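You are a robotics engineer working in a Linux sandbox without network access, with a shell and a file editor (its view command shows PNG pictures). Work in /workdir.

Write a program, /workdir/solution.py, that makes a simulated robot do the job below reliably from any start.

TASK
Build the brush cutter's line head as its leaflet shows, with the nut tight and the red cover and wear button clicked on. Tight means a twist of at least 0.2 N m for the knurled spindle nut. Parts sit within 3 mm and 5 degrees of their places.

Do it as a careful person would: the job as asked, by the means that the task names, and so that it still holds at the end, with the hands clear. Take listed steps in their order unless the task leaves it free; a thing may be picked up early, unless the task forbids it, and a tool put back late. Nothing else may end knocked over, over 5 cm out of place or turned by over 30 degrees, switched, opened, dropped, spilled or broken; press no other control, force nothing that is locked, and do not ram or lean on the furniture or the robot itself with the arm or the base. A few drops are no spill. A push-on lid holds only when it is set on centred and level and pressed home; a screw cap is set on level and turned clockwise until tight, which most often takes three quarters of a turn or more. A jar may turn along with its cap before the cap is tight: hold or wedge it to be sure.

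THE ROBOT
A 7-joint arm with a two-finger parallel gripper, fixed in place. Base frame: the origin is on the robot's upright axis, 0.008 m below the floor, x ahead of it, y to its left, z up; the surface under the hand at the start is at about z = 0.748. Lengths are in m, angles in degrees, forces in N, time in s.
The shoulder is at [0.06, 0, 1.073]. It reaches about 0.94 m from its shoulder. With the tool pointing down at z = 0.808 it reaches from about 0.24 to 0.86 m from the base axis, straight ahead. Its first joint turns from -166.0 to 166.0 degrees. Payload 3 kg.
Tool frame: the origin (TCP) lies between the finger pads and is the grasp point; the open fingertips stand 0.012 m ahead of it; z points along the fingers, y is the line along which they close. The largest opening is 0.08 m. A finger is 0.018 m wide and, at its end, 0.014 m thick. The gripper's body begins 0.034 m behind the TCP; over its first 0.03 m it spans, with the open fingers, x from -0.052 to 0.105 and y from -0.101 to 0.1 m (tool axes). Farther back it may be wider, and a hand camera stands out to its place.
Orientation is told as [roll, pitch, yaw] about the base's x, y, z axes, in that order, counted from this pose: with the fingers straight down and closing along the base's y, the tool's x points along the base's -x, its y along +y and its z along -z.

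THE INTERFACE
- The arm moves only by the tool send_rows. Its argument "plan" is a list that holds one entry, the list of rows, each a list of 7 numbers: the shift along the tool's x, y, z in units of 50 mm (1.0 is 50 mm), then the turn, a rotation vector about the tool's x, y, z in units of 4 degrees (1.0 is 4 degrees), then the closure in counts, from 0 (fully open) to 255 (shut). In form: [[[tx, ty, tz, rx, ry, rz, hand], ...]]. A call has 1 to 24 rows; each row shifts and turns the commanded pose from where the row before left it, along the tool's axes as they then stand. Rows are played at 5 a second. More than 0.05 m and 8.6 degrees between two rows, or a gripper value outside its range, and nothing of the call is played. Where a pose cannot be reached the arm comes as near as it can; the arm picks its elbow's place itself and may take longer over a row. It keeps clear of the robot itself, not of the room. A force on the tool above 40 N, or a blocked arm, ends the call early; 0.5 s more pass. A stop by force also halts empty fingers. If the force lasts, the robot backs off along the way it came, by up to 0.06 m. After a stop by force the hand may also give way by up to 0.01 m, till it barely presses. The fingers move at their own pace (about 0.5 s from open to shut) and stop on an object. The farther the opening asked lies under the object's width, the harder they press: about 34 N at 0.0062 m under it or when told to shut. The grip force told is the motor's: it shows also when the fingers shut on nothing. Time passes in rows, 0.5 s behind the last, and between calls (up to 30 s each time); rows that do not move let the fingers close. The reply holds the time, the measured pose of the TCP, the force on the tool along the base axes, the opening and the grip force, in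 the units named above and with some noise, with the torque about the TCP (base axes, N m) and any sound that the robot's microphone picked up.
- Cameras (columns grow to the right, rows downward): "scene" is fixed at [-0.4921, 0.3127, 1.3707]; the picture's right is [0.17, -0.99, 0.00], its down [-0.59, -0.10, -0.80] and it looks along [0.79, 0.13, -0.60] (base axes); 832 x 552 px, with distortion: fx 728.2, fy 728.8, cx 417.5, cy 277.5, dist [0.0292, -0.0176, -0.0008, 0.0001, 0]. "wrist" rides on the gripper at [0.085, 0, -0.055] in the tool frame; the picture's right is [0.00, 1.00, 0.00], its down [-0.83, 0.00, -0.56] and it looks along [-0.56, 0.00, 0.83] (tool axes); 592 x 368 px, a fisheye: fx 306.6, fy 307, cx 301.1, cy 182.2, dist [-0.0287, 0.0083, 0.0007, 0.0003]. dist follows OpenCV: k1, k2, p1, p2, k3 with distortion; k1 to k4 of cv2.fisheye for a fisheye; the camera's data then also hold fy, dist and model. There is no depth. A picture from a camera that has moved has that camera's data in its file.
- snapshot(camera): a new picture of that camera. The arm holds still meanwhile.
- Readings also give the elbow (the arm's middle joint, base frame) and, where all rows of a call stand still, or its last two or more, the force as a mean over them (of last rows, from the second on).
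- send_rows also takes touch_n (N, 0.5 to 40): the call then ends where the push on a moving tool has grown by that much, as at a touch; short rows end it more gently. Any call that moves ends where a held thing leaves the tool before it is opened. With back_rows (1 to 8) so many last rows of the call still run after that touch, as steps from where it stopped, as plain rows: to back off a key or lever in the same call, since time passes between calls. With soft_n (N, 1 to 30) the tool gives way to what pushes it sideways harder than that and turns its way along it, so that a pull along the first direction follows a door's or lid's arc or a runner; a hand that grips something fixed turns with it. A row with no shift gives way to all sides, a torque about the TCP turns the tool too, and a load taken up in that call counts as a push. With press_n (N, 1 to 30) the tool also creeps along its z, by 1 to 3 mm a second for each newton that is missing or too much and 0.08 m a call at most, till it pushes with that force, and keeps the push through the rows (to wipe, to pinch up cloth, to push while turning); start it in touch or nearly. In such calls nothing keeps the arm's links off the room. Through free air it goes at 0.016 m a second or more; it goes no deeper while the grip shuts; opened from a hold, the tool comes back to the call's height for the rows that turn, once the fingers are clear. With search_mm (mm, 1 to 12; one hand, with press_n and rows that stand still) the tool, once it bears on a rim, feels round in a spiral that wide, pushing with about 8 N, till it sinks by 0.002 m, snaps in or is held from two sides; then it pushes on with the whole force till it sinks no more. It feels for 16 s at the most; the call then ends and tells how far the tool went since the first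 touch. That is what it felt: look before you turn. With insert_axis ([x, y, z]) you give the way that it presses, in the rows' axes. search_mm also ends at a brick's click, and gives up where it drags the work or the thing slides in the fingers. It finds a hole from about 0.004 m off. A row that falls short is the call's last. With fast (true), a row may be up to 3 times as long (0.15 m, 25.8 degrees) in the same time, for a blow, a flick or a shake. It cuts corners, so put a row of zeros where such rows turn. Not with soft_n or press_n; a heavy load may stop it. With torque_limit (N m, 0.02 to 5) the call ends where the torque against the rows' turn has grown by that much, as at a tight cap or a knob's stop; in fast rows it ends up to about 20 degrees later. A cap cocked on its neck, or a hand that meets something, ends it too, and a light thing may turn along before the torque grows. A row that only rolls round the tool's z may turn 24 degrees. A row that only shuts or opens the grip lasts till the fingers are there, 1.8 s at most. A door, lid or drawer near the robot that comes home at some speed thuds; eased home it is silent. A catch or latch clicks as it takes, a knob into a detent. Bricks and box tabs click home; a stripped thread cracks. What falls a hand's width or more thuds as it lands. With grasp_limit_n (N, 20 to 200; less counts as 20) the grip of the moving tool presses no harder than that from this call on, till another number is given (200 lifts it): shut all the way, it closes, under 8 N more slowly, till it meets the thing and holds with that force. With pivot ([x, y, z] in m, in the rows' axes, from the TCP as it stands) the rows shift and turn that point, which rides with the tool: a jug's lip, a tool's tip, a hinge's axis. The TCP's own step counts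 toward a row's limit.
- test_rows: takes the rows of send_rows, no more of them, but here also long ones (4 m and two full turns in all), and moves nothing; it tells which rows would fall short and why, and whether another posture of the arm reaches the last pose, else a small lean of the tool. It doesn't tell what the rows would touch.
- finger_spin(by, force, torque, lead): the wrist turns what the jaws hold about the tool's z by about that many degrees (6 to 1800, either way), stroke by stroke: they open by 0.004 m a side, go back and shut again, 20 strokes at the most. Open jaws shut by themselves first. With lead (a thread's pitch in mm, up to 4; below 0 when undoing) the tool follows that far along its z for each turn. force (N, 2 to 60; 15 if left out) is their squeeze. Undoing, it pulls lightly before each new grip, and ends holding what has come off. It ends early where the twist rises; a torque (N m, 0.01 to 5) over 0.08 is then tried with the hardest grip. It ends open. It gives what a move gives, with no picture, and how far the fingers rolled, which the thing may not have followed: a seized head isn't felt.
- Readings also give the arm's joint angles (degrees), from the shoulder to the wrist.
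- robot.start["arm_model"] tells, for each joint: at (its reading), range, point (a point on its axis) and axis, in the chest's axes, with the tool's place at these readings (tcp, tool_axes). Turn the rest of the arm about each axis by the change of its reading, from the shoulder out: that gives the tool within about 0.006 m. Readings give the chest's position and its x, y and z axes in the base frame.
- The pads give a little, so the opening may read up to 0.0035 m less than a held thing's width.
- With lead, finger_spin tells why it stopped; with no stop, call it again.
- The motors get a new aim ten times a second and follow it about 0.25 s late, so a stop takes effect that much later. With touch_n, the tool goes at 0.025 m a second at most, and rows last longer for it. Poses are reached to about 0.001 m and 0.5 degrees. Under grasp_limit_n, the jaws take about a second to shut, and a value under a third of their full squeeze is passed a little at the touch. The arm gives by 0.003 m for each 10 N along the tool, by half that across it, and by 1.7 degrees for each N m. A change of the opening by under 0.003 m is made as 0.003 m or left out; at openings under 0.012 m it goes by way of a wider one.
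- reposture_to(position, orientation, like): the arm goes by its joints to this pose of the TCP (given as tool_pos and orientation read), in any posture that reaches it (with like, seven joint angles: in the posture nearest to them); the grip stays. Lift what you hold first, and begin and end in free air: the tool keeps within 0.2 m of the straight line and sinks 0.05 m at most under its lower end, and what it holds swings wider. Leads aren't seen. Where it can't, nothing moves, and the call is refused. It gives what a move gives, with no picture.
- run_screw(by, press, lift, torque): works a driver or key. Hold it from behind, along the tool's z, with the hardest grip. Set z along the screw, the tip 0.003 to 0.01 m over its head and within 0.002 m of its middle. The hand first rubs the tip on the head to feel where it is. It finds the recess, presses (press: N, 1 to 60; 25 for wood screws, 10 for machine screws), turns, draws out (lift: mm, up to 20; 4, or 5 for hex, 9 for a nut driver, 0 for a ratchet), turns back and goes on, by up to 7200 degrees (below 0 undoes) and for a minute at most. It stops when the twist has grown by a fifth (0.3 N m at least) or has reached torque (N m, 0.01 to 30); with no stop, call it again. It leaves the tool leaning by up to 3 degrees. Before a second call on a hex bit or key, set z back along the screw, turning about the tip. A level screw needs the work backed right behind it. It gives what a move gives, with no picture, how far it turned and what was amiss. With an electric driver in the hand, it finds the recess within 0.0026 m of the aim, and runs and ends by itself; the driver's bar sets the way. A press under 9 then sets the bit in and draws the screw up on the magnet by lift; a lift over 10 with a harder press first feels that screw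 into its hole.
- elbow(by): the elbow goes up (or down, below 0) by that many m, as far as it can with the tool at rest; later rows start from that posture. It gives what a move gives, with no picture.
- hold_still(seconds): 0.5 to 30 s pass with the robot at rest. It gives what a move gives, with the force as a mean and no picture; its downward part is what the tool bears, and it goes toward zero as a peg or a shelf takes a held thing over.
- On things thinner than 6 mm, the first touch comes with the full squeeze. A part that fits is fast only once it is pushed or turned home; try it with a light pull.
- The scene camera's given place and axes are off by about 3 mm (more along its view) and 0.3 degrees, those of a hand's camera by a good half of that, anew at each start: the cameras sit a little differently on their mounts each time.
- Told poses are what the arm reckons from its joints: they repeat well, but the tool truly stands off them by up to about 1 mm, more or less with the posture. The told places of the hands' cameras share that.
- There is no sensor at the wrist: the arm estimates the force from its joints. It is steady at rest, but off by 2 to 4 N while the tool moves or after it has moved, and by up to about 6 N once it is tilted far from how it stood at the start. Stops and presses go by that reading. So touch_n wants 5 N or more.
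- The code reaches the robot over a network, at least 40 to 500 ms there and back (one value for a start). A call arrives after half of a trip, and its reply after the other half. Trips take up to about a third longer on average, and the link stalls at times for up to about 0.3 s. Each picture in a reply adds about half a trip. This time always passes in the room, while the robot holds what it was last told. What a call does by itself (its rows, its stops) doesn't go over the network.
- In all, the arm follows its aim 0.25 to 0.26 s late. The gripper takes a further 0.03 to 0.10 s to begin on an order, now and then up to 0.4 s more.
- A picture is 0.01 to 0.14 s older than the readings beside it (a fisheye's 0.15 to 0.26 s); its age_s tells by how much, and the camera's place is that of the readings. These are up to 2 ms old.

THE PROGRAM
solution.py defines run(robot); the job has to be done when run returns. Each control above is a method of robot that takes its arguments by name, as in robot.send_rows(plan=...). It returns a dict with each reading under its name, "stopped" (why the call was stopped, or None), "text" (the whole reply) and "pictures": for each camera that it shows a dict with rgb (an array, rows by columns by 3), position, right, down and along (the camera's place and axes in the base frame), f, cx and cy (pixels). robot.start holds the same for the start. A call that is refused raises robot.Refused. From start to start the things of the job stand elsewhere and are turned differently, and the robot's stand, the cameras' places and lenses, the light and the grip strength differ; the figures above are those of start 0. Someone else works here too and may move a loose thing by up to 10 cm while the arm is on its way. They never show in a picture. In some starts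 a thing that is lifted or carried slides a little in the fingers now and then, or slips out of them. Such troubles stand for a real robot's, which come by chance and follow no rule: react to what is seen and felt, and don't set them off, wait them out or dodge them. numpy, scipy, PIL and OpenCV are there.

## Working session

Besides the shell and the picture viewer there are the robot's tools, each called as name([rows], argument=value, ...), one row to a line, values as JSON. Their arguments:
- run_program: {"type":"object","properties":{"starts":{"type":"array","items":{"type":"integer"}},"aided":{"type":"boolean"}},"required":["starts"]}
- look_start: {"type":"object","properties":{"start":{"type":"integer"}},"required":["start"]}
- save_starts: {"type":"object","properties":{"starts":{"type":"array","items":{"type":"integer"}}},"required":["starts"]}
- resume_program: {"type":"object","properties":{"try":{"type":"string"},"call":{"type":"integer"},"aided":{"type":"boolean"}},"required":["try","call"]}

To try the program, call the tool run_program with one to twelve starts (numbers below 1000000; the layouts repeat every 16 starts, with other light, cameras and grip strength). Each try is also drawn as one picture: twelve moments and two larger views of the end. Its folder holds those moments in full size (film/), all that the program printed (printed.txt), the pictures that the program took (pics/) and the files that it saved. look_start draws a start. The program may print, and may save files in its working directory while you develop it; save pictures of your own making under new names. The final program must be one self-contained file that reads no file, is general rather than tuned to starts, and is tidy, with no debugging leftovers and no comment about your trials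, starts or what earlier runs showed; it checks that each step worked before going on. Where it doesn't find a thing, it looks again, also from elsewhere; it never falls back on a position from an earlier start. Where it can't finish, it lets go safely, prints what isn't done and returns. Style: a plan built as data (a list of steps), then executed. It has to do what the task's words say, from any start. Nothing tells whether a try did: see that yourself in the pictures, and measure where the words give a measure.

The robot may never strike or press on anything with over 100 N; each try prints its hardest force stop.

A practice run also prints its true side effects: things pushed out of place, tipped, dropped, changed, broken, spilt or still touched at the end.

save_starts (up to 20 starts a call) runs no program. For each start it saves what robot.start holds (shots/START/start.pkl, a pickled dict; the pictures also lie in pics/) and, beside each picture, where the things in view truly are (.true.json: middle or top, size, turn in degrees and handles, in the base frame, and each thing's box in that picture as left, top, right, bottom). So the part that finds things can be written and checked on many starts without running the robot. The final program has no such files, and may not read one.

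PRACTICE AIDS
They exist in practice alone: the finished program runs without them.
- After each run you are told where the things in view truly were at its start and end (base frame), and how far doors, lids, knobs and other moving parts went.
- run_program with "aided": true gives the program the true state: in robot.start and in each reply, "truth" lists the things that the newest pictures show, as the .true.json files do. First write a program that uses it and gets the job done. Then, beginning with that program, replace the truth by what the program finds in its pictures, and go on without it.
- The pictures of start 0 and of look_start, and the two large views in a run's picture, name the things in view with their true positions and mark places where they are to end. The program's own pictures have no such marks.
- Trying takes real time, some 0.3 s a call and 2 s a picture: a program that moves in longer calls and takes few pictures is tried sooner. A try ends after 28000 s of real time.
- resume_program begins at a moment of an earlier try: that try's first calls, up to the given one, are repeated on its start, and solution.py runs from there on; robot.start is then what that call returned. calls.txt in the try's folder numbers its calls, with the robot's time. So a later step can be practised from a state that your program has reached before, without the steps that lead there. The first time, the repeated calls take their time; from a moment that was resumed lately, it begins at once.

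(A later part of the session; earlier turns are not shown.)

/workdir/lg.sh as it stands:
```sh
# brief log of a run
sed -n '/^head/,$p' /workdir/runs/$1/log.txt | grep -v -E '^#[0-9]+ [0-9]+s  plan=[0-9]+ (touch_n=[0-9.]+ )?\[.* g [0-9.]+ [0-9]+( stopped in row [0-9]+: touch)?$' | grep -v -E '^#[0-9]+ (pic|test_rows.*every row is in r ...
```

run_program(starts=[0,1], aided=true)

```text
start 0: the program ran to its end; ended at 600 s after 364 calls; force stops 0; side effects: none; picture: runs/013_start0/film.png
truly, at the start (base frame, m): grass cup middle [0.238, 0.379, 0.754], turned 17.0 degrees; drive plate middle [-0.03, 0.656, 0.754], turned 68.0 degrees; spool housing middle [0.02, 0.451, 0.766], turned 132.0 degrees; line eyelet middle [0.388, 0.59, 0.758], turned 94.0 degrees; line eyelet middle [0.095, 0.751, 0.758], turned -101.0 degrees; bump spring middle [0.432, 0.425, 0.759], turned -51.0 degrees; wound line spool middle [0.355, 0.468, 0.767], turned -177.0 degrees; bump knob middle [0.53, 0.341, 0.762], turned 105.0 degrees; knurled spindle nut middle [0.146, 0.406, 0.759], turned -153.0 degrees; spool cover middle [0.499, 0.515, 0.758], turned -31.0 degrees; wear button middle [0.098, 0.597, 0.756], turned -59.0 degrees
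truly, at the end (base frame, m): spool housing middle [0.241, 0.51, 0.831], turned 173.0 degrees; line eyelet middle [0.196, 0.516, 0.839], turned -7.0 degrees; line eyelet middle [0.285, 0.505, 0.839], turned -8.0 degrees; wound line spool middle [0.241, 0.511, 0.836], turned 137.0 degrees; bump knob middle [0.242, 0.512, 0.859], turned 138.0 degrees; spool cover middle [0.501, 0.518, 0.758], turned -31.0 degrees; wear button middle [0.098, 0.597, 0.756], turned -59.0 degrees; cylinder head middle [0.664, 0.47, 0.762], turned -7.0 degrees; base gasket middle [0.634, 0.343, 0.764], turned -7.0 degrees; cylinder barrel middle [0.768, 0.455, 0.772], turned -7.0 degrees; line head leaflet middle [0.344, 0.768, 0.881], turned -5.0 degrees; copper head gasket middle [0.723, 0.332, 0.764], turned -7.0 degrees
spool cover: the fingers did not get round it
spool cover: the fingers did not get round it
spool cover: the fingers did not get round it
spool cover: the fingers did not get round it
spool cover: the fingers did not get round it
spool cover: the fingers did not get round it
Stopped: the fingers did not get round it. Not fitted: spool cover, wear button.

start 1: the program ran to its end; ended at 422 s after 266 calls; force stops 6, the hardest at 55 N; side effects: none; picture: runs/013_start1/film.png
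truly, at the start (base frame, m): grass cup middle [0.359, 0.21, 0.749], turned 140.0 degrees; drive plate middle [0.312, 0.525, 0.749], turned 10.0 degrees; spool housing middle [0.448, 0.439, 0.761], turned -27.0 degrees; line eyelet middle [0.38, 0.509, 0.752], turned -26.0 degrees; line eyelet middle [0.474, 0.187, 0.752], turned -139.0 degrees; bump spring middle [0.548, 0.022, 0.753], turned 152.0 degrees; wound line spool middle [0.599, 0.132, 0.762], turned -33.0 degrees; bump knob middle [0.688, 0.033, 0.757], turned 11.0 degrees; knurled spindle nut middle [0.254, 0.298, 0.754], turned 54.0 degrees; spool cover middle [0.775, 0.141, 0.753], turned -144.0 degrees; wear button middle [0.553, 0.407, 0.75], turned -36.0 degrees; line head leaflet middle [0.682, 0.486, 0.875], turned -40.0 degrees
truly, at the end (base frame, m): spool housing middle [0.497, 0.278, 0.826], turned -43.0 degrees; line eyelet middle [0.38, 0.509, 0.752], turned -26.0 degrees; line eyelet middle [0.474, 0.187, 0.752], turned -139.0 degrees; bump spring middle [0.548, 0.022, 0.753], turned 152.0 degrees; wound line spool middle [0.599, 0.132, 0.762], turned -33.0 degrees; bump knob middle [0.6, 0.016, 0.757], turned 10.0 degrees; knurled spindle nut middle [0.497, 0.278, 0.823], turned 13.0 degrees; spool cover middle [0.775, 0.141, 0.753], turned -144.0 degrees; wear button middle [0.553, 0.407, 0.75], turned -36.0 degrees; line head leaflet middle [0.682, 0.486, 0.875], turned -40.0 degrees; base gasket middle [0.723, -0.084, 0.758], turned -42.0 degrees; cylinder head middle [0.82, 0.003, 0.757], turned -42.0 degrees
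spindle nut: it slipped out of the fingers
first eyelet: the arm was stopped in row 11: the force on the tool passed its limit at 40 N (the readings are from after the stop); the commanded pose is now the measured one
first eyelet: the arm was stopped in row 4: the force on the tool passed its limit at 55 N (the readings are from after the stop); the commanded pose is now the measured one
first eyelet: the arm was stopped in row 4: the force on the tool passed its limit at 51 N (the readings are from after the stop); the commanded pose is now the measured one
first eyelet: the arm was stopped in row 4: the force on the tool passed its limit at 53 N (the readings are from after the stop); the commanded pose is now the measured one
first eyelet: the arm was stopped in row 4: the force on the tool passed its limit at 50 N (the readings are from after the stop); the commanded pose is now the measured one
first eyelet: the arm was stopped in row 4: the force on the tool passed its limit at 48 N (the readings are from after the stop); the commanded pose is now the measured one
Stopped: the arm was stopped in row 4: the force on the tool passed its limit at 48 N (the readings are from after the stop); the commanded pose is now the measured one. Not fitted: first eyelet, second eyelet, bump spring, line spool, bump knob, spool cover, wear button.
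```

```bash
cd /workdir; sh lg.sh 013_start0; sh lg.sh 013_start1
```

```text
head [240.28 510.59 748.3 ] -6.6 [-1.24  1.95 -1.48 -0.08  0.08  0.1 ]
EXAMINE first eyelet 17 [137.  95.   9.] 0.50 tilt 0
EXAMINE second eyelet 19 [-172.  221.   10.] 0.52 tilt 0
TAKE grass cup [  12. -131.   -0.] tilt 0 lean 0 twist -5 w 57 cost 0
  bias 21 0.71 [ 0.03 -0.02 -0.31 -0.   -0.4  -0.  ] true [-0.7 -0.3  0.1] 0
  slip 22 0.57 [0.08 0.33 0.   0.   0.19 0.  ] true [-0.5 -0.8 -0.2] 0
  over -0.0 [-0.09 -0.44]
  over -0.0 [-0.09 -0.44]
  over -0.0 [-0.09 -0.44]
INSPECT grass cup 0.73 [ 0.11  0.1  -0.89] -0.1
TAKE drive plate [-286.  112.   -0.] tilt 0 lean 0 twist 34 w 44 cost 5
  bias 26 0.97 [-0.51 -0.1  -0.06  0.   -0.03 -0.  ] true [-0.1 -1.1  0. ] 0
  slip 27 0.89 [ 0.48  0.25 -0.02 -0.    0.27  0.  ] true [-0.4 -0.9 -0.1] 0
  over 4.4 [-0.03 -0.53]
  over 4.4 [-0.03 -0.53]
  over 4.4 [-0.03 -0.53]
INSPECT drive plate 0.89 [-0.48 -0.37  0.33] -1.3
TAKE spool housing [-213.  -86.    0.] tilt 0 lean 0 twist -2 w 4 cost 12
  bias 31 0.74 [-0.49 -0.17 -0.1   0.    0.29 -0.  ] true [-0.9 -0.9  0.3] 0
  slip 32 0.67 [-0.05  0.38  0.39 -0.   -0.2   0.  ] true [-0.1 -0.7  0.2] 0
  over -0.0 [ 0.15 -0.73]
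  over -0.0 [ 0.15 -0.73]
  over -0.0 [ 0.15 -0.73]
INSPECT spool housing 0.83 [-0.29 -0.14 -0.65] -0.3
TAKE spindle nut [ -82. -115.   -0.] tilt 0 lean 0 twist 2 w 25 cost 0
  bias 36 0.69 [-0.68  0.28  0.45 -0.    0.01  0.  ] true [ 0.1 -0.7 -0.3] 0
  slip 37 0.56 [ 0.35 -0.19 -0.    0.   -0.1  -0.  ] true [-0.2 -0.8 -0.8] 0
  over 7.5 [ 0.13 -0.73]
  over 7.5 [ 0.13 -0.73]
  over 7.5 [ 0.13 -0.73]
  over 7.5 [ 0.13 -0.73]
  over 7.5 [ 0.13 -0.73]
  twist 0.41
INSPECT spindle nut 0.73 [-0.11 -0.55 -0.18] 0.0
TAKE first eyelet [137.  96.  -0.] tilt 0 lean 0 twist 33 w 17 cost 19
  bias 41 0.76 [-0.37  0.47 -0.24  0.   -0.05 -0.  ] true [-0.5 -0.2 -0.2] 0
TAKE first eyelet [140.  60.  -0.] tilt 0 lean 0 twist 90 w 10 cost 16
  bias 43 0.64 [-0.61  0.42  0.31  0.   -0.02 -0.  ] true [-0.1  0.5 -0.2] 0
  slip 44 0.62 [ 0.99 -0.15 -0.59 -0.    0.12  0.  ] true [-0.3 -0.8  0.3] 0
  over -1.0 [-0.22 -0.1 ]
  over -1.0 [-0.22 -0.1 ]
  over -1.0 [-0.22 -0.1 ]
INSPECT first eyelet 0.74 [-0.22  0.65 -1.84] -0.4
TAKE second eyelet [-173.  222.   -0.] tilt 0 lean 24 twist -100 w 10 cost 59
  bias 48 0.77 [-0.87  0.25 -0.4   0.   -0.03 -0.  ] true [-1.7  0.3  0.5] 0
TAKE second eyelet [-240.   60.    0.] tilt 0 lean 0 twist 35 w 10 cost 7
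  bias 50 0.59 [-0.22  0.3   0.07  0.   -0.04 -0.  ] true [-0.2 -0.3 -0.2] 0
  slip 51 0.57 [-0.08  0.11  0.04  0.   -0.05  0.  ] true [-0.3 -0.4 -0.1] 0
  over 18.6 [-0.07 -0.18]
#259 447s  plan=2 press_n=9 search_mm=4 [284.3, 503.6, 844.9] [0.2, 0.1, 82.7] F [-0.8, -0.3, -0.7] Tz 0.13 g 9.5 34 the tool went since the first touch: [0.0003, -0.0012, -0.02] stopped in row 2: it sank and bears again, or is held from two sides; the commanded pose is now the measured one
  over -1.0 [ 0.51 -1.39]
  over -1.0 [ 0.51 -1.39]
INSPECT second eyelet 0.69 [ 0.66 -0.1  -2.21] -2.3
TAKE bump spring [200. -63.  -1.] tilt 0 lean 0 twist 1 w 22 cost 5
  bias 55 0.45 [-0.54  0.37  0.42  0.    0.08  0.  ] true [ 0.6 -0.3 -1.6] 0
  slip 56 0.53 [ 0.31  0.07 -0.42 -0.   -0.05  0.  ] true [ 1.3 -0.7 -0.7] 0
  over -1.1 [-0.22 -0.4 ]
  over -1.1 [-0.22 -0.4 ]
  over -1.1 [-0.22 -0.4 ]
INSPECT bump spring 0.8 [-0.38 -0.94 -0.81] -0.0
TAKE line spool [118. -30.  -0.] tilt 0 lean 0 twist 62 w 36 cost 6
  bias 60 0.68 [ 0.28  0.25 -0.4   0.   -0.03 -0.  ] true [ 0.3 -0.3  0. ] 0
  slip 61 0.68 [-0.26 -0.29  0.32 -0.   -0.    0.  ] true [-0.7 -0.4  0.4] 1
  over -0.1 [-0.08  0.43]
  over -0.1 [-0.08  0.43]
  over -0.1 [-0.08  0.43]
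INSPECT line spool 0.77 [ 0.02  0.33 -0.08] -0.1
TAKE bump knob [ 307. -136.    0.] tilt 0 lean 0 twist 4 w 42 cost 0
  bias 65 0.66 [-0.54 -0.08 -0.05 -0.    0.31  0.  ] true [-0.5 -0.7  0.3] 0
  slip 66 0.63 [-0.16  0.11 -0.03 -0.   -0.25 -0.  ] true [-0.8 -1.   0.4] 0
  over -0.4 [0.78 0.37]
  over -0.4 [0.78 0.37]
  over -0.4 [0.78 0.37]
INSPECT bump knob 0.72 [0.93 1.19 0.42] -0.0
TAKE spool cover [259.  36.  -5.] tilt 0 lean 0 twist 0 w 53 cost 0
FREE <run_path>.Trouble: the fingers did not get round it
TAKE spool cover [256.  36.  -5.] tilt 0 lean 0 twist 0 w 53 cost 0
FREE <run_path>.Trouble: the fingers did not get round it
TAKE spool cover [257.  35.  -5.] tilt 0 lean 0 twist 0 w 53 cost 0
FREE <run_path>.Trouble: the fingers did not get round it
TAKE spool cover [257.  36.  -5.] tilt 0 lean 0 twist 0 w 53 cost 0
FREE <run_path>.Trouble: the fingers did not get round it
TAKE spool cover [258.  37.  -5.] tilt 0 lean 0 twist 0 w 53 cost 0
FREE <run_path>.Trouble: the fingers did not get round it
TAKE spool cover [258.  37.  -5.] tilt 0 lean 0 twist 0 w 53 cost 0
FREE <run_path>.Trouble: the fingers did not get round it
FREE NoneType: None
head [497.72 278.4  742.5 ] -42.4 [ 1.25 -0.87  0.1  -0.06 -0.47  0.05]
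EXAMINE wear button 17 [-41. 134.   1.] 0.44 tilt 0
EXAMINE wear button 19 [472. 341.   2.] 0.26 tilt 0
EXAMINE wear button 21 [454.  26.   2.] 0.11 tilt 0
EXAMINE wear button 23 [404.   1.   1.] 0.18 tilt 0
EXAMINE bump spring 25 [ 212. -157.    9.] 0.49 tilt 0
EXAMINE first eyelet 27 [ 46. -83.   9.] 0.41 tilt 0
EXAMINE second eyelet 29 [-242.   94.    9.] 0.40 tilt 0
TAKE grass cup [ -57. -146.    0.] tilt 0 lean 0 twist 5 w 57 cost 0
  bias 31 0.71 [ 0.54  0.48 -0.75  0.   -0.32  0.  ] true [-0.4  1.5 -0.7] 0
  slip 32 0.58 [-0.82  0.17  0.92 -0.   -0.2  -0.  ] true [ 0.6  1.2 -0.9] 0
  over -1.2 [0.28 0.3 ]
  over -1.2 [0.28 0.3 ]
  over -1.2 [0.28 0.3 ]
INSPECT grass cup 0.72 [-0.37 -0.09 -0.51] -0.1
TAKE drive plate [-303.   57.   -0.] tilt 0 lean 0 twist 10 w 44 cost 5
  bias 36 0.93 [ 0.18  0.48 -0.33  0.    0.04 -0.  ] true [-1.   0.9 -0.8] 0
  slip 37 0.89 [-0.49  0.16  0.33 -0.    0.39 -0.  ] true [-0.5  0.7 -0.8] 0
  over 8.5 [ 0.12 -0.5 ]
  over 8.5 [ 0.12 -0.5 ]
  over 8.5 [ 0.12 -0.5 ]
INSPECT drive plate 0.83 [-0.21 -0.32  0.11] 2.7
TAKE spool housing [-144.   83.    0.] tilt 0 lean 0 twist -35 w 4 cost 10
  bias 41 0.71 [-0.33  1.21  0.4  -0.    0.03  0.  ] true [-0.1  2.  -0.5] 0
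  slip 42 0.66 [-0.11 -0.19  0.66 -0.   -0.01  0.  ] true [-0.5  1.1 -0. ] 0
  over 15.5 [0.26 0.62]
#115 213s  plan=2 press_n=9 search_mm=4 [495.3, 325.0, 835.1] [-1.3, -0.5, 1.6] F [-1.3, 1.1, 3.5] Tz -0.09 g 4.0 39 the tool went since the first touch: [-0.0018, -0.0012, -0.0158] stopped in row 2: it sank and bears again, or is held from two sides; the commanded pose is now the measured one
  over 0.1 [-0.08 -1.86]
  over 0.1 [-0.08 -1.86]
INSPECT spool housing 0.8 [-0.4  -0.46 -0.87] -0.9
TAKE spindle nut [-193. -147.   -0.] tilt 0 lean 0 twist 3 w 25 cost 0
  bias 46 0.64 [-0.6   0.66  0.06  0.    0.05  0.  ] true [-0.3  1.3 -1.1] 0
#130 234s  plan=15 [254.4, 298.3, 865.3] [0.0, -0.2, 60.0] F [-0.6, 0.2, 1.8] Tz -0.18 g 0.0 23 stopped in row 4: the held thing left the tool; the commanded pose is now the measured one
FREE <run_path>.Trouble: it slipped out of the fingers
SEARCH spindle nut
TAKE spindle nut [-197. -150.    0.] tilt 0 lean 0 twist 2 w 25 cost 0
  bias 51 0.63 [-0.12  0.57 -0.32  0.    0.06 -0.  ] true [-1.   1.6 -1.1] 1
  slip 52 0.48 [-0.19  0.07  3.6  -0.   -0.   -0.  ] true [0.1 0.4 2.1] 1
  over 7.1 [ 0.56 -0.66]
  over 7.1 [ 0.56 -0.66]
  over 7.1 [ 0.56 -0.66]
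  over 7.1 [ 0.56 -0.66]
  over 7.1 [ 0.56 -0.66]
  twist 0.35
INSPECT spindle nut 0.64 [ 0.08 -0.59 -0.13] 0.0
TAKE first eyelet [ 45. -85.   0.] tilt 0 lean -44 twist -72 w 10 cost 59
#242 399s  plan=12 [474.1, 185.9, 850.3] [0.6, 44.2, -47.4] F [-0.7, -1.4, 3.0] Tz -0.08 g 79.7 0 stops so far: 1, the hardest at 40 N stopped in row 11: the force on the tool passed its limit at 40 N (the readings are from after the stop); the commanded pose is now the measured one
FREE <run_path>.Trouble: the arm was stopped in row 11: the force on the tool passed its limit at 40 N (the readings are from after the stop); the commanded pose is now the measured one
#243 399s  plan=1 [474.0, 185.8, 850.3] [0.5, 44.1, -47.4] F [-0.5, -1.6, 2.6] Tz -0.09 g 79.7 0 stops so far: 1, the hardest at 40 N
#244 401s  plan=4 [473.8, 186.5, 895.5] [0.3, 44.1, -47.5] F [0.6, -1.4, 0.7] Tz -0.23 g 79.7 0 stops so far: 1, the hardest at 40 N
TAKE first eyelet [ 45. -85.   0.] tilt 0 lean -44 twist -72 w 10 cost 59
#246 402s  plan=5 [473.2, 186.3, 851.3] [-0.5, 44.5, -47.8] F [0.6, -1.3, 1.8] Tz -0.08 g 79.7 1 stops so far: 2, the hardest at 55 N stopped in row 4: the force on the tool passed its limit at 55 N (the readings are from after the stop); the commanded pose is now the measured one
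FREE <run_path>.Trouble: the arm was stopped in row 4: the force on the tool passed its limit at 55 N (the readings are from after the stop); the commanded pose is now the measured one
#247 403s  plan=1 [473.3, 186.4, 851.5] [-0.8, 44.4, -48.0] F [-1.2, -3.0, 1.6] Tz -0.08 g 79.6 0 stops so far: 2, the hardest at 55 N
#248 405s  plan=4 [473.0, 187.3, 896.8] [-0.7, 44.5, -47.9] F [-0.6, -0.7, 0.3] Tz -0.14 g 79.7 0 stops so far: 2, the hardest at 55 N
TAKE first eyelet [ 45. -85.   0.] tilt 0 lean -44 twist -72 w 10 cost 59
#250 406s  plan=5 [473.9, 187.1, 851.4] [0.1, 44.2, -47.7] F [-1.8, -3.8, 1.8] Tz -0.31 g 79.7 0 stops so far: 3, the hardest at 55 N stopped in row 4: the force on the tool passed its limit at 51 N (the readings are from after the stop); the commanded pose is now the measured one
FREE <run_path>.Trouble: the arm was stopped in row 4: the force on the tool passed its limit at 51 N (the readings are from after the stop); the commanded pose is now the measured one
#251 407s  plan=1 [473.9, 187.1, 851.5] [0.0, 44.2, -47.8] F [-1.9, -4.2, 1.4] Tz -0.3 g 79.6 0 stops so far: 3, the hardest at 55 N
#252 408s  plan=4 [473.5, 187.6, 896.2] [-0.1, 44.2, -47.7] F [-2.3, -0.4, 1.9] Tz -0.28 g 79.7 0 stops so far: 3, the hardest at 55 N
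TAKE first eyelet [ 45. -85.   0.] tilt 0 lean -44 twist -72 w 10 cost 59
#254 410s  plan=5 [473.3, 186.3, 851.3] [0.1, 44.2, -47.6] F [-1.3, -2.4, 2.4] Tz -0.18 g 79.7 0 stops so far: 4, the hardest at 55 N stopped in row 4: the force on the tool passed its limit at 53 N (the readings are from after the stop); the commanded pose is now the measured one
FREE <run_path>.Trouble: the arm was stopped in row 4: the force on the tool passed its limit at 53 N (the readings are from after the stop); the commanded pose is now the measured one
#255 411s  plan=1 [473.3, 186.4, 851.4] [0.0, 44.2, -47.7] F [-1.6, -2.7, 1.9] Tz -0.17 g 79.7 0 stops so far: 4, the hardest at 55 N
#256 412s  plan=4 [473.3, 186.9, 896.0] [-0.1, 44.2, -47.7] F [-1.6, 0.9, 2.4] Tz -0.17 g 79.7 0 stops so far: 4, the hardest at 55 N
TAKE first eyelet [ 45. -85.   0.] tilt 0 lean -44 twist -72 w 10 cost 59
#258 414s  plan=5 [473.0, 186.6, 850.9] [0.2, 44.4, -47.3] F [-0.5, -2.5, 3.6] Tz -0.18 g 79.7 0 stops so far: 5, the hardest at 55 N stopped in row 4: the force on the tool passed its limit at 50 N (the readings are from after the stop); the commanded pose is now the measured one
FREE <run_path>.Trouble: the arm was stopped in row 4: the force on the tool passed its limit at 50 N (the readings are from after the stop); the commanded pose is now the measured one
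#259 414s  plan=1 [473.0, 186.6, 851.1] [0.1, 44.4, -47.5] F [-0.7, -3.3, 2.9] Tz -0.18 g 79.6 0 stops so far: 5, the hardest at 55 N
#260 416s  plan=4 [473.0, 186.8, 895.8] [-0.1, 44.5, -47.5] F [0.2, 1.5, 2.4] Tz -0.08 g 79.7 0 stops so far: 5, the hardest at 55 N
TAKE first eyelet [ 45. -85.   0.] tilt 0 lean -44 twist -72 w 10 cost 59
#262 418s  plan=5 [473.6, 186.0, 850.6] [-0.1, 44.2, -47.5] F [-0.6, -1.6, 3.1] Tz -0.11 g 79.6 0 stops so far: 6, the hardest at 55 N stopped in row 4: the force on the tool passed its limit at 48 N (the readings are from after the stop); the commanded pose is now the measured one
FREE <run_path>.Trouble: the arm was stopped in row 4: the force on the tool passed its limit at 48 N (the readings are from after the stop); the commanded pose is now the measured one
#263 418s  plan=1 [473.6, 186.0, 850.7] [-0.2, 44.2, -47.6] F [-1.0, -2.3, 2.7] Tz -0.08 g 79.6 0 stops so far: 6, the hardest at 55 N
#264 420s  plan=4 [473.4, 186.7, 895.8] [-0.4, 44.2, -47.7] F [-0.9, -0.7, 1.5] Tz -0.21 g 79.7 0 stops so far: 6, the hardest at 55 N
FREE NoneType: None
#265 420s  plan=1 [473.5, 186.6, 895.8] [-0.4, 44.2, -47.7] F [-0.8, -0.7, 1.3] Tz -0.2 g 79.7 0 stops so far: 6, the hardest at 55 N
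#266 422s  plan=4 [473.4, 187.0, 940.7] [-0.4, 44.3, -47.7] F [-2.5, 1.1, 2.4] Tz -0.24 g 79.7 0 stops so far: 6, the hardest at 55 N
```

```bash
cd /workdir && ls && ls src dev && wc -l src/*.py && cat build.sh mk.sh lg.sh && cat src/00_head.py src/10_shapes.py src/15_dims.py
```

```text
__pycache__
build.sh
dev
lg.sh
mk.sh
pics
runs
shots
solution.py
src
start0
dev:
ed.py
fits.py
lib.py
show.py
spy.py
t1.py
t10.py
t11.py
t2.py
t3.py
t4.py
t5.py
t6.py
t7.py
t8.py
t9.py
util.py
x1.py
x2.py
x3.py
x4.py
x5.py
x6.py
x7.py
xlib.py

src:
00_head.py
10_shapes.py
15_dims.py
20_vision.py
30_find.py
40_arm.py
50_room.py
60_job.py
70_hand.py
80_fit.py
   80 src/00_head.py
  128 src/10_shapes.py
   75 src/15_dims.py
  187 src/20_vision.py
  128 src/30_find.py
  152 src/40_arm.py
   66 src/50_room.py
  161 src/60_job.py
  209 src/70_hand.py
  166 src/80_fit.py
 1352 total
cd /workdir; cat src/*.py > dev/lib.py
cd /workdir; cat src/*.py > dev/lib.py; cat dev/lib.py dev/spy.py "$@" > solution.py; python3 -m py_compile solution.py
# brief log of a run
sed -n '/^head/,$p' /workdir/runs/$1/log.txt | grep -v -E '^#[0-9]+ [0-9]+s  plan=[0-9]+ (touch_n=[0-9.]+ )?\[.* g [0-9.]+ [0-9]+( stopped in row [0-9]+: touch)?$' | grep -v -E '^#[0-9]+ (pic|test_rows.*every row is in reach)' | cut -c1-420
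"""Builds the brush cutter's line head on its gear head, in the leaflet's order.

Lengths are in mm and angles in degrees; the robot's metres are converted at the interface.
"""
from dataclasses import dataclass, replace

import cv2
import numpy as np
from scipy import ndimage
from scipy.spatial import KDTree
from scipy.spatial.transform import Rotation

UP = np.array([0.0, 0.0, 1.0])


class Trouble(Exception):
    """A step did not go as it should."""


def turn(vector):
    """Rotation matrix of a rotation vector given in degrees."""
    return cv2.Rodrigues(np.radians(np.asarray(vector, float)))[0]


def turn_of(matrix):
    """Rotation vector, in degrees, of a rotation matrix."""
    return Rotation.from_matrix(matrix).as_rotvec(degrees=True)


def wrap(angle, period=360.0):
    return (angle + period / 2) % period - period / 2


def heading(vector):
    return float(np.degrees(np.arctan2(vector[1], vector[0])))


def length(vector):
    return float(np.linalg.norm(vector))


class Pose:
    """A rigid placement: rotation R and position p."""

    def __init__(self, p=(0, 0, 0), R=None):
        self.p = np.array(p, float)
        self.R = np.eye(3) if R is None else np.array(R, float)

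    @staticmethod
    def upright(p, yaw=0.0):
        return Pose(p, turn(UP * yaw))

    def __matmul__(self, other):
        return Pose(self.apply(other.p), self.R @ other.R)

    def apply(self, points):
        return np.asarray(points, float) @ self.R.T + self.p

    def local(self, points):
        return (np.asarray(points, float) - self.p) @ self.R

    def inverse(self):
        return Pose(-self.p @ self.R, self.R.T)

    def shifted(self, shift):
        return Pose(self.p + shift, self.R)

    def nudged(self, step):
        """Shifted by step[:3] and turned about its own origin by step[3:], both in the outer axes."""
        return Pose(self.p + step[:3], turn(step[3:]) @ self.R)

    @property
    def yaw(self):
        return heading(self.R[:, 0])

    @property
    def tilt(self):
        return float(np.degrees(np.arccos(np.clip(self.R[2, 2], -1, 1))))


# ---------------------------------------------------------------- shapes

@dataclass
class Prism:
    """An upright disc from z0 to z1, trimmed to |x| <= hx and |y| <= hy. It is added or cut away."""
    z0: float
    z1: float
    r: float = 999.0
    hx: float = 999.0
    hy: float = 999.0
    x: float = 0.0
    y: float = 0.0
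    taper: float = 0.0
    cut: bool = False
    edges: str = "top foot side"

    def radius(self, z):
        return self.r - self.taper * (z - self.z0) / (self.z1 - self.z0)

    def holds(self, q):
        x, y, z = q[..., 0] - self.x, q[..., 1] - self.y, q[..., 2]
        return ((z >= self.z0) & (z <= self.z1) & (np.abs(x) <= self.hx) & (np.abs(y) <= self.hy)
                & (x * x + y * y <= self.radius(z) ** 2))

    def outline(self, z, spacing):
        """Points and tangents of the cross section at height z."""
        r = self.radius(z)
        a = np.linspace(0, 2 * np.pi, 4 * int(max(4, np.pi * r / 2 / spacing)), endpoint=False)
        points, tangents = [np.c_[r * np.cos(a), r * np.sin(a)]], [np.c_[-np.sin(a), np.cos(a)]]
        for across, along, axis in ((self.hx, self.hy, np.array([0.0, 1.0])), (self.hy, self.hx, np.array([1.0, 0.0]))):
            if across < r:
                reach = min(along, np.sqrt(r * r - across * across)) - 0.6
                run = np.linspace(-reach, reach, int(2 * reach / spacing) + 2)
                for side in (-across, across):
                    points.append(run[:, None] * axis + side * axis[::-1])
                    tangents.append(np.tile(axis, (len(run), 1)))
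        points, tangents = np.vstack(points), np.vstack(tangents)
        keep = (np.abs(points) <= (self.hx, self.hy)).all(axis=1)
        count = keep.sum()
        return np.c_[points[keep] + (self.x, self.y), np.full(count, z)], np.c_[tangents[keep], np.zeros(count)]

    def uprights(self, eye, spacing):
        """Points on the upright edges seen from eye: a box's corners or a cylinder's flanks."""
        if self.r > np.hypot(self.hx, self.hy):
            feet = np.array([(sx * self.hx, sy * self.hy) for sx in (-1, 1) for sy in (-1, 1)])
        else:
            sight = eye[:2] - (self.x, self.y)
            if self.taper or length(sight) < 1.1 * self.r:
                return np.zeros((0, 3))
            a = np.arctan2(sight[1], sight[0]) + np.arccos(self.r / length(sight)) * np.array([-1, 1])
            feet = self.r * np.c_[np.cos(a), np.sin(a)]
            feet = feet[(np.abs(feet) <= (self.hx, self.hy)).all(axis=1)]
        heights = np.arange(self.z0 + 1, self.z1 - 0.9, spacing)
        return np.array([(x + self.x, y + self.y, z) for x, y in feet for z in heights]).reshape(-1, 3)


class Shape:
    """A solid made of prisms, with the edges that a camera can see on it."""

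    def __init__(self, prisms, spacing=2.0, keyed=False, marks=()):
        self.prisms, self.spacing, self.keyed = prisms, spacing, keyed
        rims = [p.outline(z, spacing) for p in prisms for z, word in ((p.z0, "foot"), (p.z1, "top")) if word in p.edges]
        points, tangents = (np.vstack(column) for column in zip(*rims))
        keep = self.on_crease(points, tangents)
        self.points, self.tangents = (np.vstack(column) for column in zip((points[keep], tangents[keep]), *marks))
        self.rims = points
        self.bounds = np.array([points.min(axis=0), points.max(axis=0)])
        self.height = max(p.z1 for p in prisms)
        self.radius = float(np.hypot(points[:, 0], points[:, 1]).max())

    def middle(self, pose):
        return pose.apply(UP * self.height / 2)

    def lowest(self, pose):
        return float(pose.apply(self.rims)[:, 2].min())

    def resting(self, place, axes):
        """The pose in which the shape, turned that way, has its middle over the place and touches its level."""
        turned = Pose(R=axes)
        return turned.shifted(place - (*self.middle(turned)[:2], self.lowest(turned)))

    def holds(self, q):
        inside = np.zeros(q.shape[:-1], bool)
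        for prism in self.prisms:
            inside = inside & ~prism.holds(q) if prism.cut else inside | prism.holds(q)
        return inside

    def filled_around(self, points, tangents):
        """How many of twelve probes round each edge point lie in the solid."""
        first = np.cross(tangents, (0.0, 0.001, 1.0))
        first /= np.linalg.norm(first, axis=1, keepdims=True)
        a = np.radians(np.arange(15, 360, 30))[:, None, None]
        return self.holds(points + 0.3 * (np.cos(a) * first + np.sin(a) * np.cross(tangents, first))).sum(axis=0)

    def on_crease(self, points, tangents):
        return ~np.isin(self.filled_around(points, tangents), (0, 6, 12))

    def hides(self, points, eye):
        """Whether the solid stands between each point and the eye."""
        rays = eye - points + 1e-9
        rays /= np.linalg.norm(rays, axis=1, keepdims=True)
        bounds = (self.bounds[:, None] - points) / rays
        enter, leave = np.maximum(bounds.min(axis=0).max(axis=1), 0.7), bounds.max(axis=0).min(axis=1)
        hidden = enter < leave
        steps = np.linspace(enter[hidden], leave[hidden], 40)[..., None]
        hidden[hidden] = self.holds((points[hidden] + steps * rays[hidden]).astype(np.float32)).any(axis=0)
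        return hidden

    def edges_from(self, eye):
        """Points and tangents of the edges in sight of eye, all in the shape's own frame."""
        sides = np.vstack([np.zeros((0, 3))] + [p.uprights(eye, self.spacing) for p in self.prisms if "side" in p.edges])
        along = np.tile(UP, (len(sides), 1))
        real = ~np.isin(self.filled_around(sides, along), (0, 12))
        points, tangents = np.vstack([self.points, sides[real]]), np.vstack([self.tangents, along[real]])
        seen = ~self.hides(points, eye)
        return points[seen], tangents[seen]


def hole(z0, z1, edges="top foot", **size):
    return Prism(z0, z1, cut=True, edges=edges, **size)


def bore_mark(x, z, r):
    """Points and tangents of a circle on the face at x."""
    a = np.radians(np.arange(0, 360, 10))
    return np.c_[np.full(len(a), x), r * np.cos(a), z + r * np.sin(a)], np.c_[0 * a, -np.sin(a), np.cos(a)]


GEAR_HEAD = Shape(
    [Prism(0, 6, hx=55.8, hy=69.6, y=29, edges="top foot"),
     Prism(6, 41, hx=25.1, hy=11, y=82, edges="top"),
     Prism(6, 46, hx=19, hy=36, y=36, edges=""),
     Prism(6, 44, r=24.6, edges="side"),
     Prism(44, 50, r=19.9, edges="top"),
     Prism(50, 53, r=10.1, edges="top"),
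     Prism(53, 69, r=6.8, hy=5),
     Prism(69, 80.4, r=3.8, edges="top side")]
    + [Prism(6, 10.8, r=4.6, x=x, y=y, edges="top") for x in (-45, 45) for y in (-30.3, 87.5)],
    keyed=True)
LEAFLET = Shape([Prism(-2, 0, hx=210, hy=149, y=149, edges="top")], spacing=8, keyed=True)
LEAFLET_SLOPE = Pose(R=turn((60, 0, 0)))
CUP = Shape([Prism(0, 11.6, r=28.9), hole(2.2, 11.6, r=26.2, edges="top"), hole(0, 2.2, r=12, edges="top")])
PLATE = Shape([Prism(0, 11.4, r=21.9), hole(0, 11.4, r=7.4, hy=5.4, edges="top")], spacing=1.0, keyed=True)
HOUSING = Shape(
    [Prism(0, 36, r=48.8, hx=45.8), hole(3.8, 36, r=45.6, hx=42.7), hole(0, 3.8, r=7.5, hy=5.6)]
    + [hole(16.5, 36, hx=1.6, hy=6.2, x=x, edges="top foot side") for x in (-44.25, 44.25)],
    keyed=True)
NUT = Shape([Prism(0, 15.6, r=12.5), Prism(15.6, 20.8, r=7.3)], spacing=1.2)
EYELET = Shape(
    [Prism(0, 19, hx=2.6, hy=5.5, edges="top")] + [Prism(0, 19, hx=1.2, hy=8.4, x=x) for x in (-3.7, 3.7)],
    spacing=1.0, keyed=True, marks=[bore_mark(x, 9.5, 2.7) for x in (-4.9, 4.9)])
SPRING = Shape([Prism(1, 20.2, r=10.5), hole(0, 20.2, r=8.5, edges="top")], spacing=1.2)
SPOOL = Shape([Prism(0, 2.2, r=32.1), Prism(2.2, 25.5, r=29.5), Prism(25.5, 27.8, r=32.1), Prism(27.8, 37.5, r=18),
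               hole(0, 37.5, r=13.8, edges="top")])
KNOB = Shape([Prism(0, 2.7, r=25), Prism(2.7, 26.3, r=21.4), Prism(26.3, 28, r=21.4, taper=1.7, edges="top"),
              hole(21.5, 28, r=9.3)])
COVER = Shape([Prism(0, 5.3, r=42, edges=""), Prism(5.3, 7.7, r=50), Prism(7.7, 19.6, r=26.1),
               hole(0, 19.6, r=22.2, edges="top")])
BUTTON = Shape([Prism(0, 6, r=8.5, edges=""), Prism(6, 11.5, r=17), Prism(11.5, 15, r=17, taper=3.5, edges="top")],
               spacing=1.2)
SPINDLE_TOP = 81.0

# Colours against the bench top, as the lowest and highest lightness, warmth and greenness.
STEEL = ((-0.8, -0.4, -0.15), (0.9, 0.12, 0.08))
WHITE = ((-0.1, -0.4, -0.15), (0.9, 0.1, 0.08))
BLACK = ((-2.5, -0.6, -0.2), (-0.3, -0.05, 0.05))
BRASS = ((-1.0, 0.25, 0.03), (0.6, 1.3, 0.4))
YELLOW = ((-0.8, 0.5, 0.12), (0.4, 2.5, 1.0))
RED = ((-1.0, 0.3, -1.5), (0.2, 2.0, -0.3))

STANDING, ON_SIDE, ON_END, UPSIDE_DOWN = (0, 0, 0), (0, 90, 0), (90, 0, 0), (0, 180, 0)


@dataclass(frozen=True, eq=False)
class Part:
    """A loose part. The fingers take it where it is `width` wide, with their tips `tips` above its foot.

    `tipped` lists, as rotation vectors, how it may lie after a fall.
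    """
    name: str
    shape: Shape
    colour: tuple
    width: float
    tips: float
    tipped: tuple
    least_match: float = 0.45


GRASS_CUP = Part("grass cup", CUP, STEEL, 57, 2, (UPSIDE_DOWN, ON_SIDE))
DRIVE_PLATE = Part("drive plate", PLATE, BRASS, 43.5, 5, (ON_SIDE,), 0.55)
SPOOL_HOUSING = Part("spool housing", HOUSING, BLACK, 4, 16, (UPSIDE_DOWN, ON_END))
SPINDLE_NUT = Part("spindle nut", NUT, BLACK, 25, 6, (UPSIDE_DOWN, ON_SIDE, (0, 135, 0)))
FIRST_EYELET = Part("first eyelet", EYELET, STEEL, 10, 4, (ON_SIDE, ON_END), 0.36)
SECOND_EYELET = Part("second eyelet", EYELET, STEEL, 10, 4, (ON_SIDE, ON_END), 0.36)
BUMP_SPRING = Part("bump spring", SPRING, STEEL, 21.5, 5, (ON_SIDE,), 0.36)
LINE_SPOOL = Part("line spool", SPOOL, WHITE, 35.5, 29.5, (UPSIDE_DOWN, ON_SIDE))
BUMP_KNOB = Part("bump knob", KNOB, YELLOW, 42.5, 10, (UPSIDE_DOWN, (0, 99, 0)))
SPOOL_COVER = Part("spool cover", COVER, RED, 53, 9.3, (UPSIDE_DOWN,))
WEAR_BUTTON = Part("wear button", BUTTON, STEEL, 33, 4, (UPSIDE_DOWN, ON_SIDE))
PLAINEST_FIRST = (SPOOL_COVER, SPOOL_HOUSING, LINE_SPOOL, BUMP_KNOB, DRIVE_PLATE, GRASS_CUP, SPINDLE_NUT,
                  WEAR_BUTTON, BUMP_SPRING, FIRST_EYELET, SECOND_EYELET)
```

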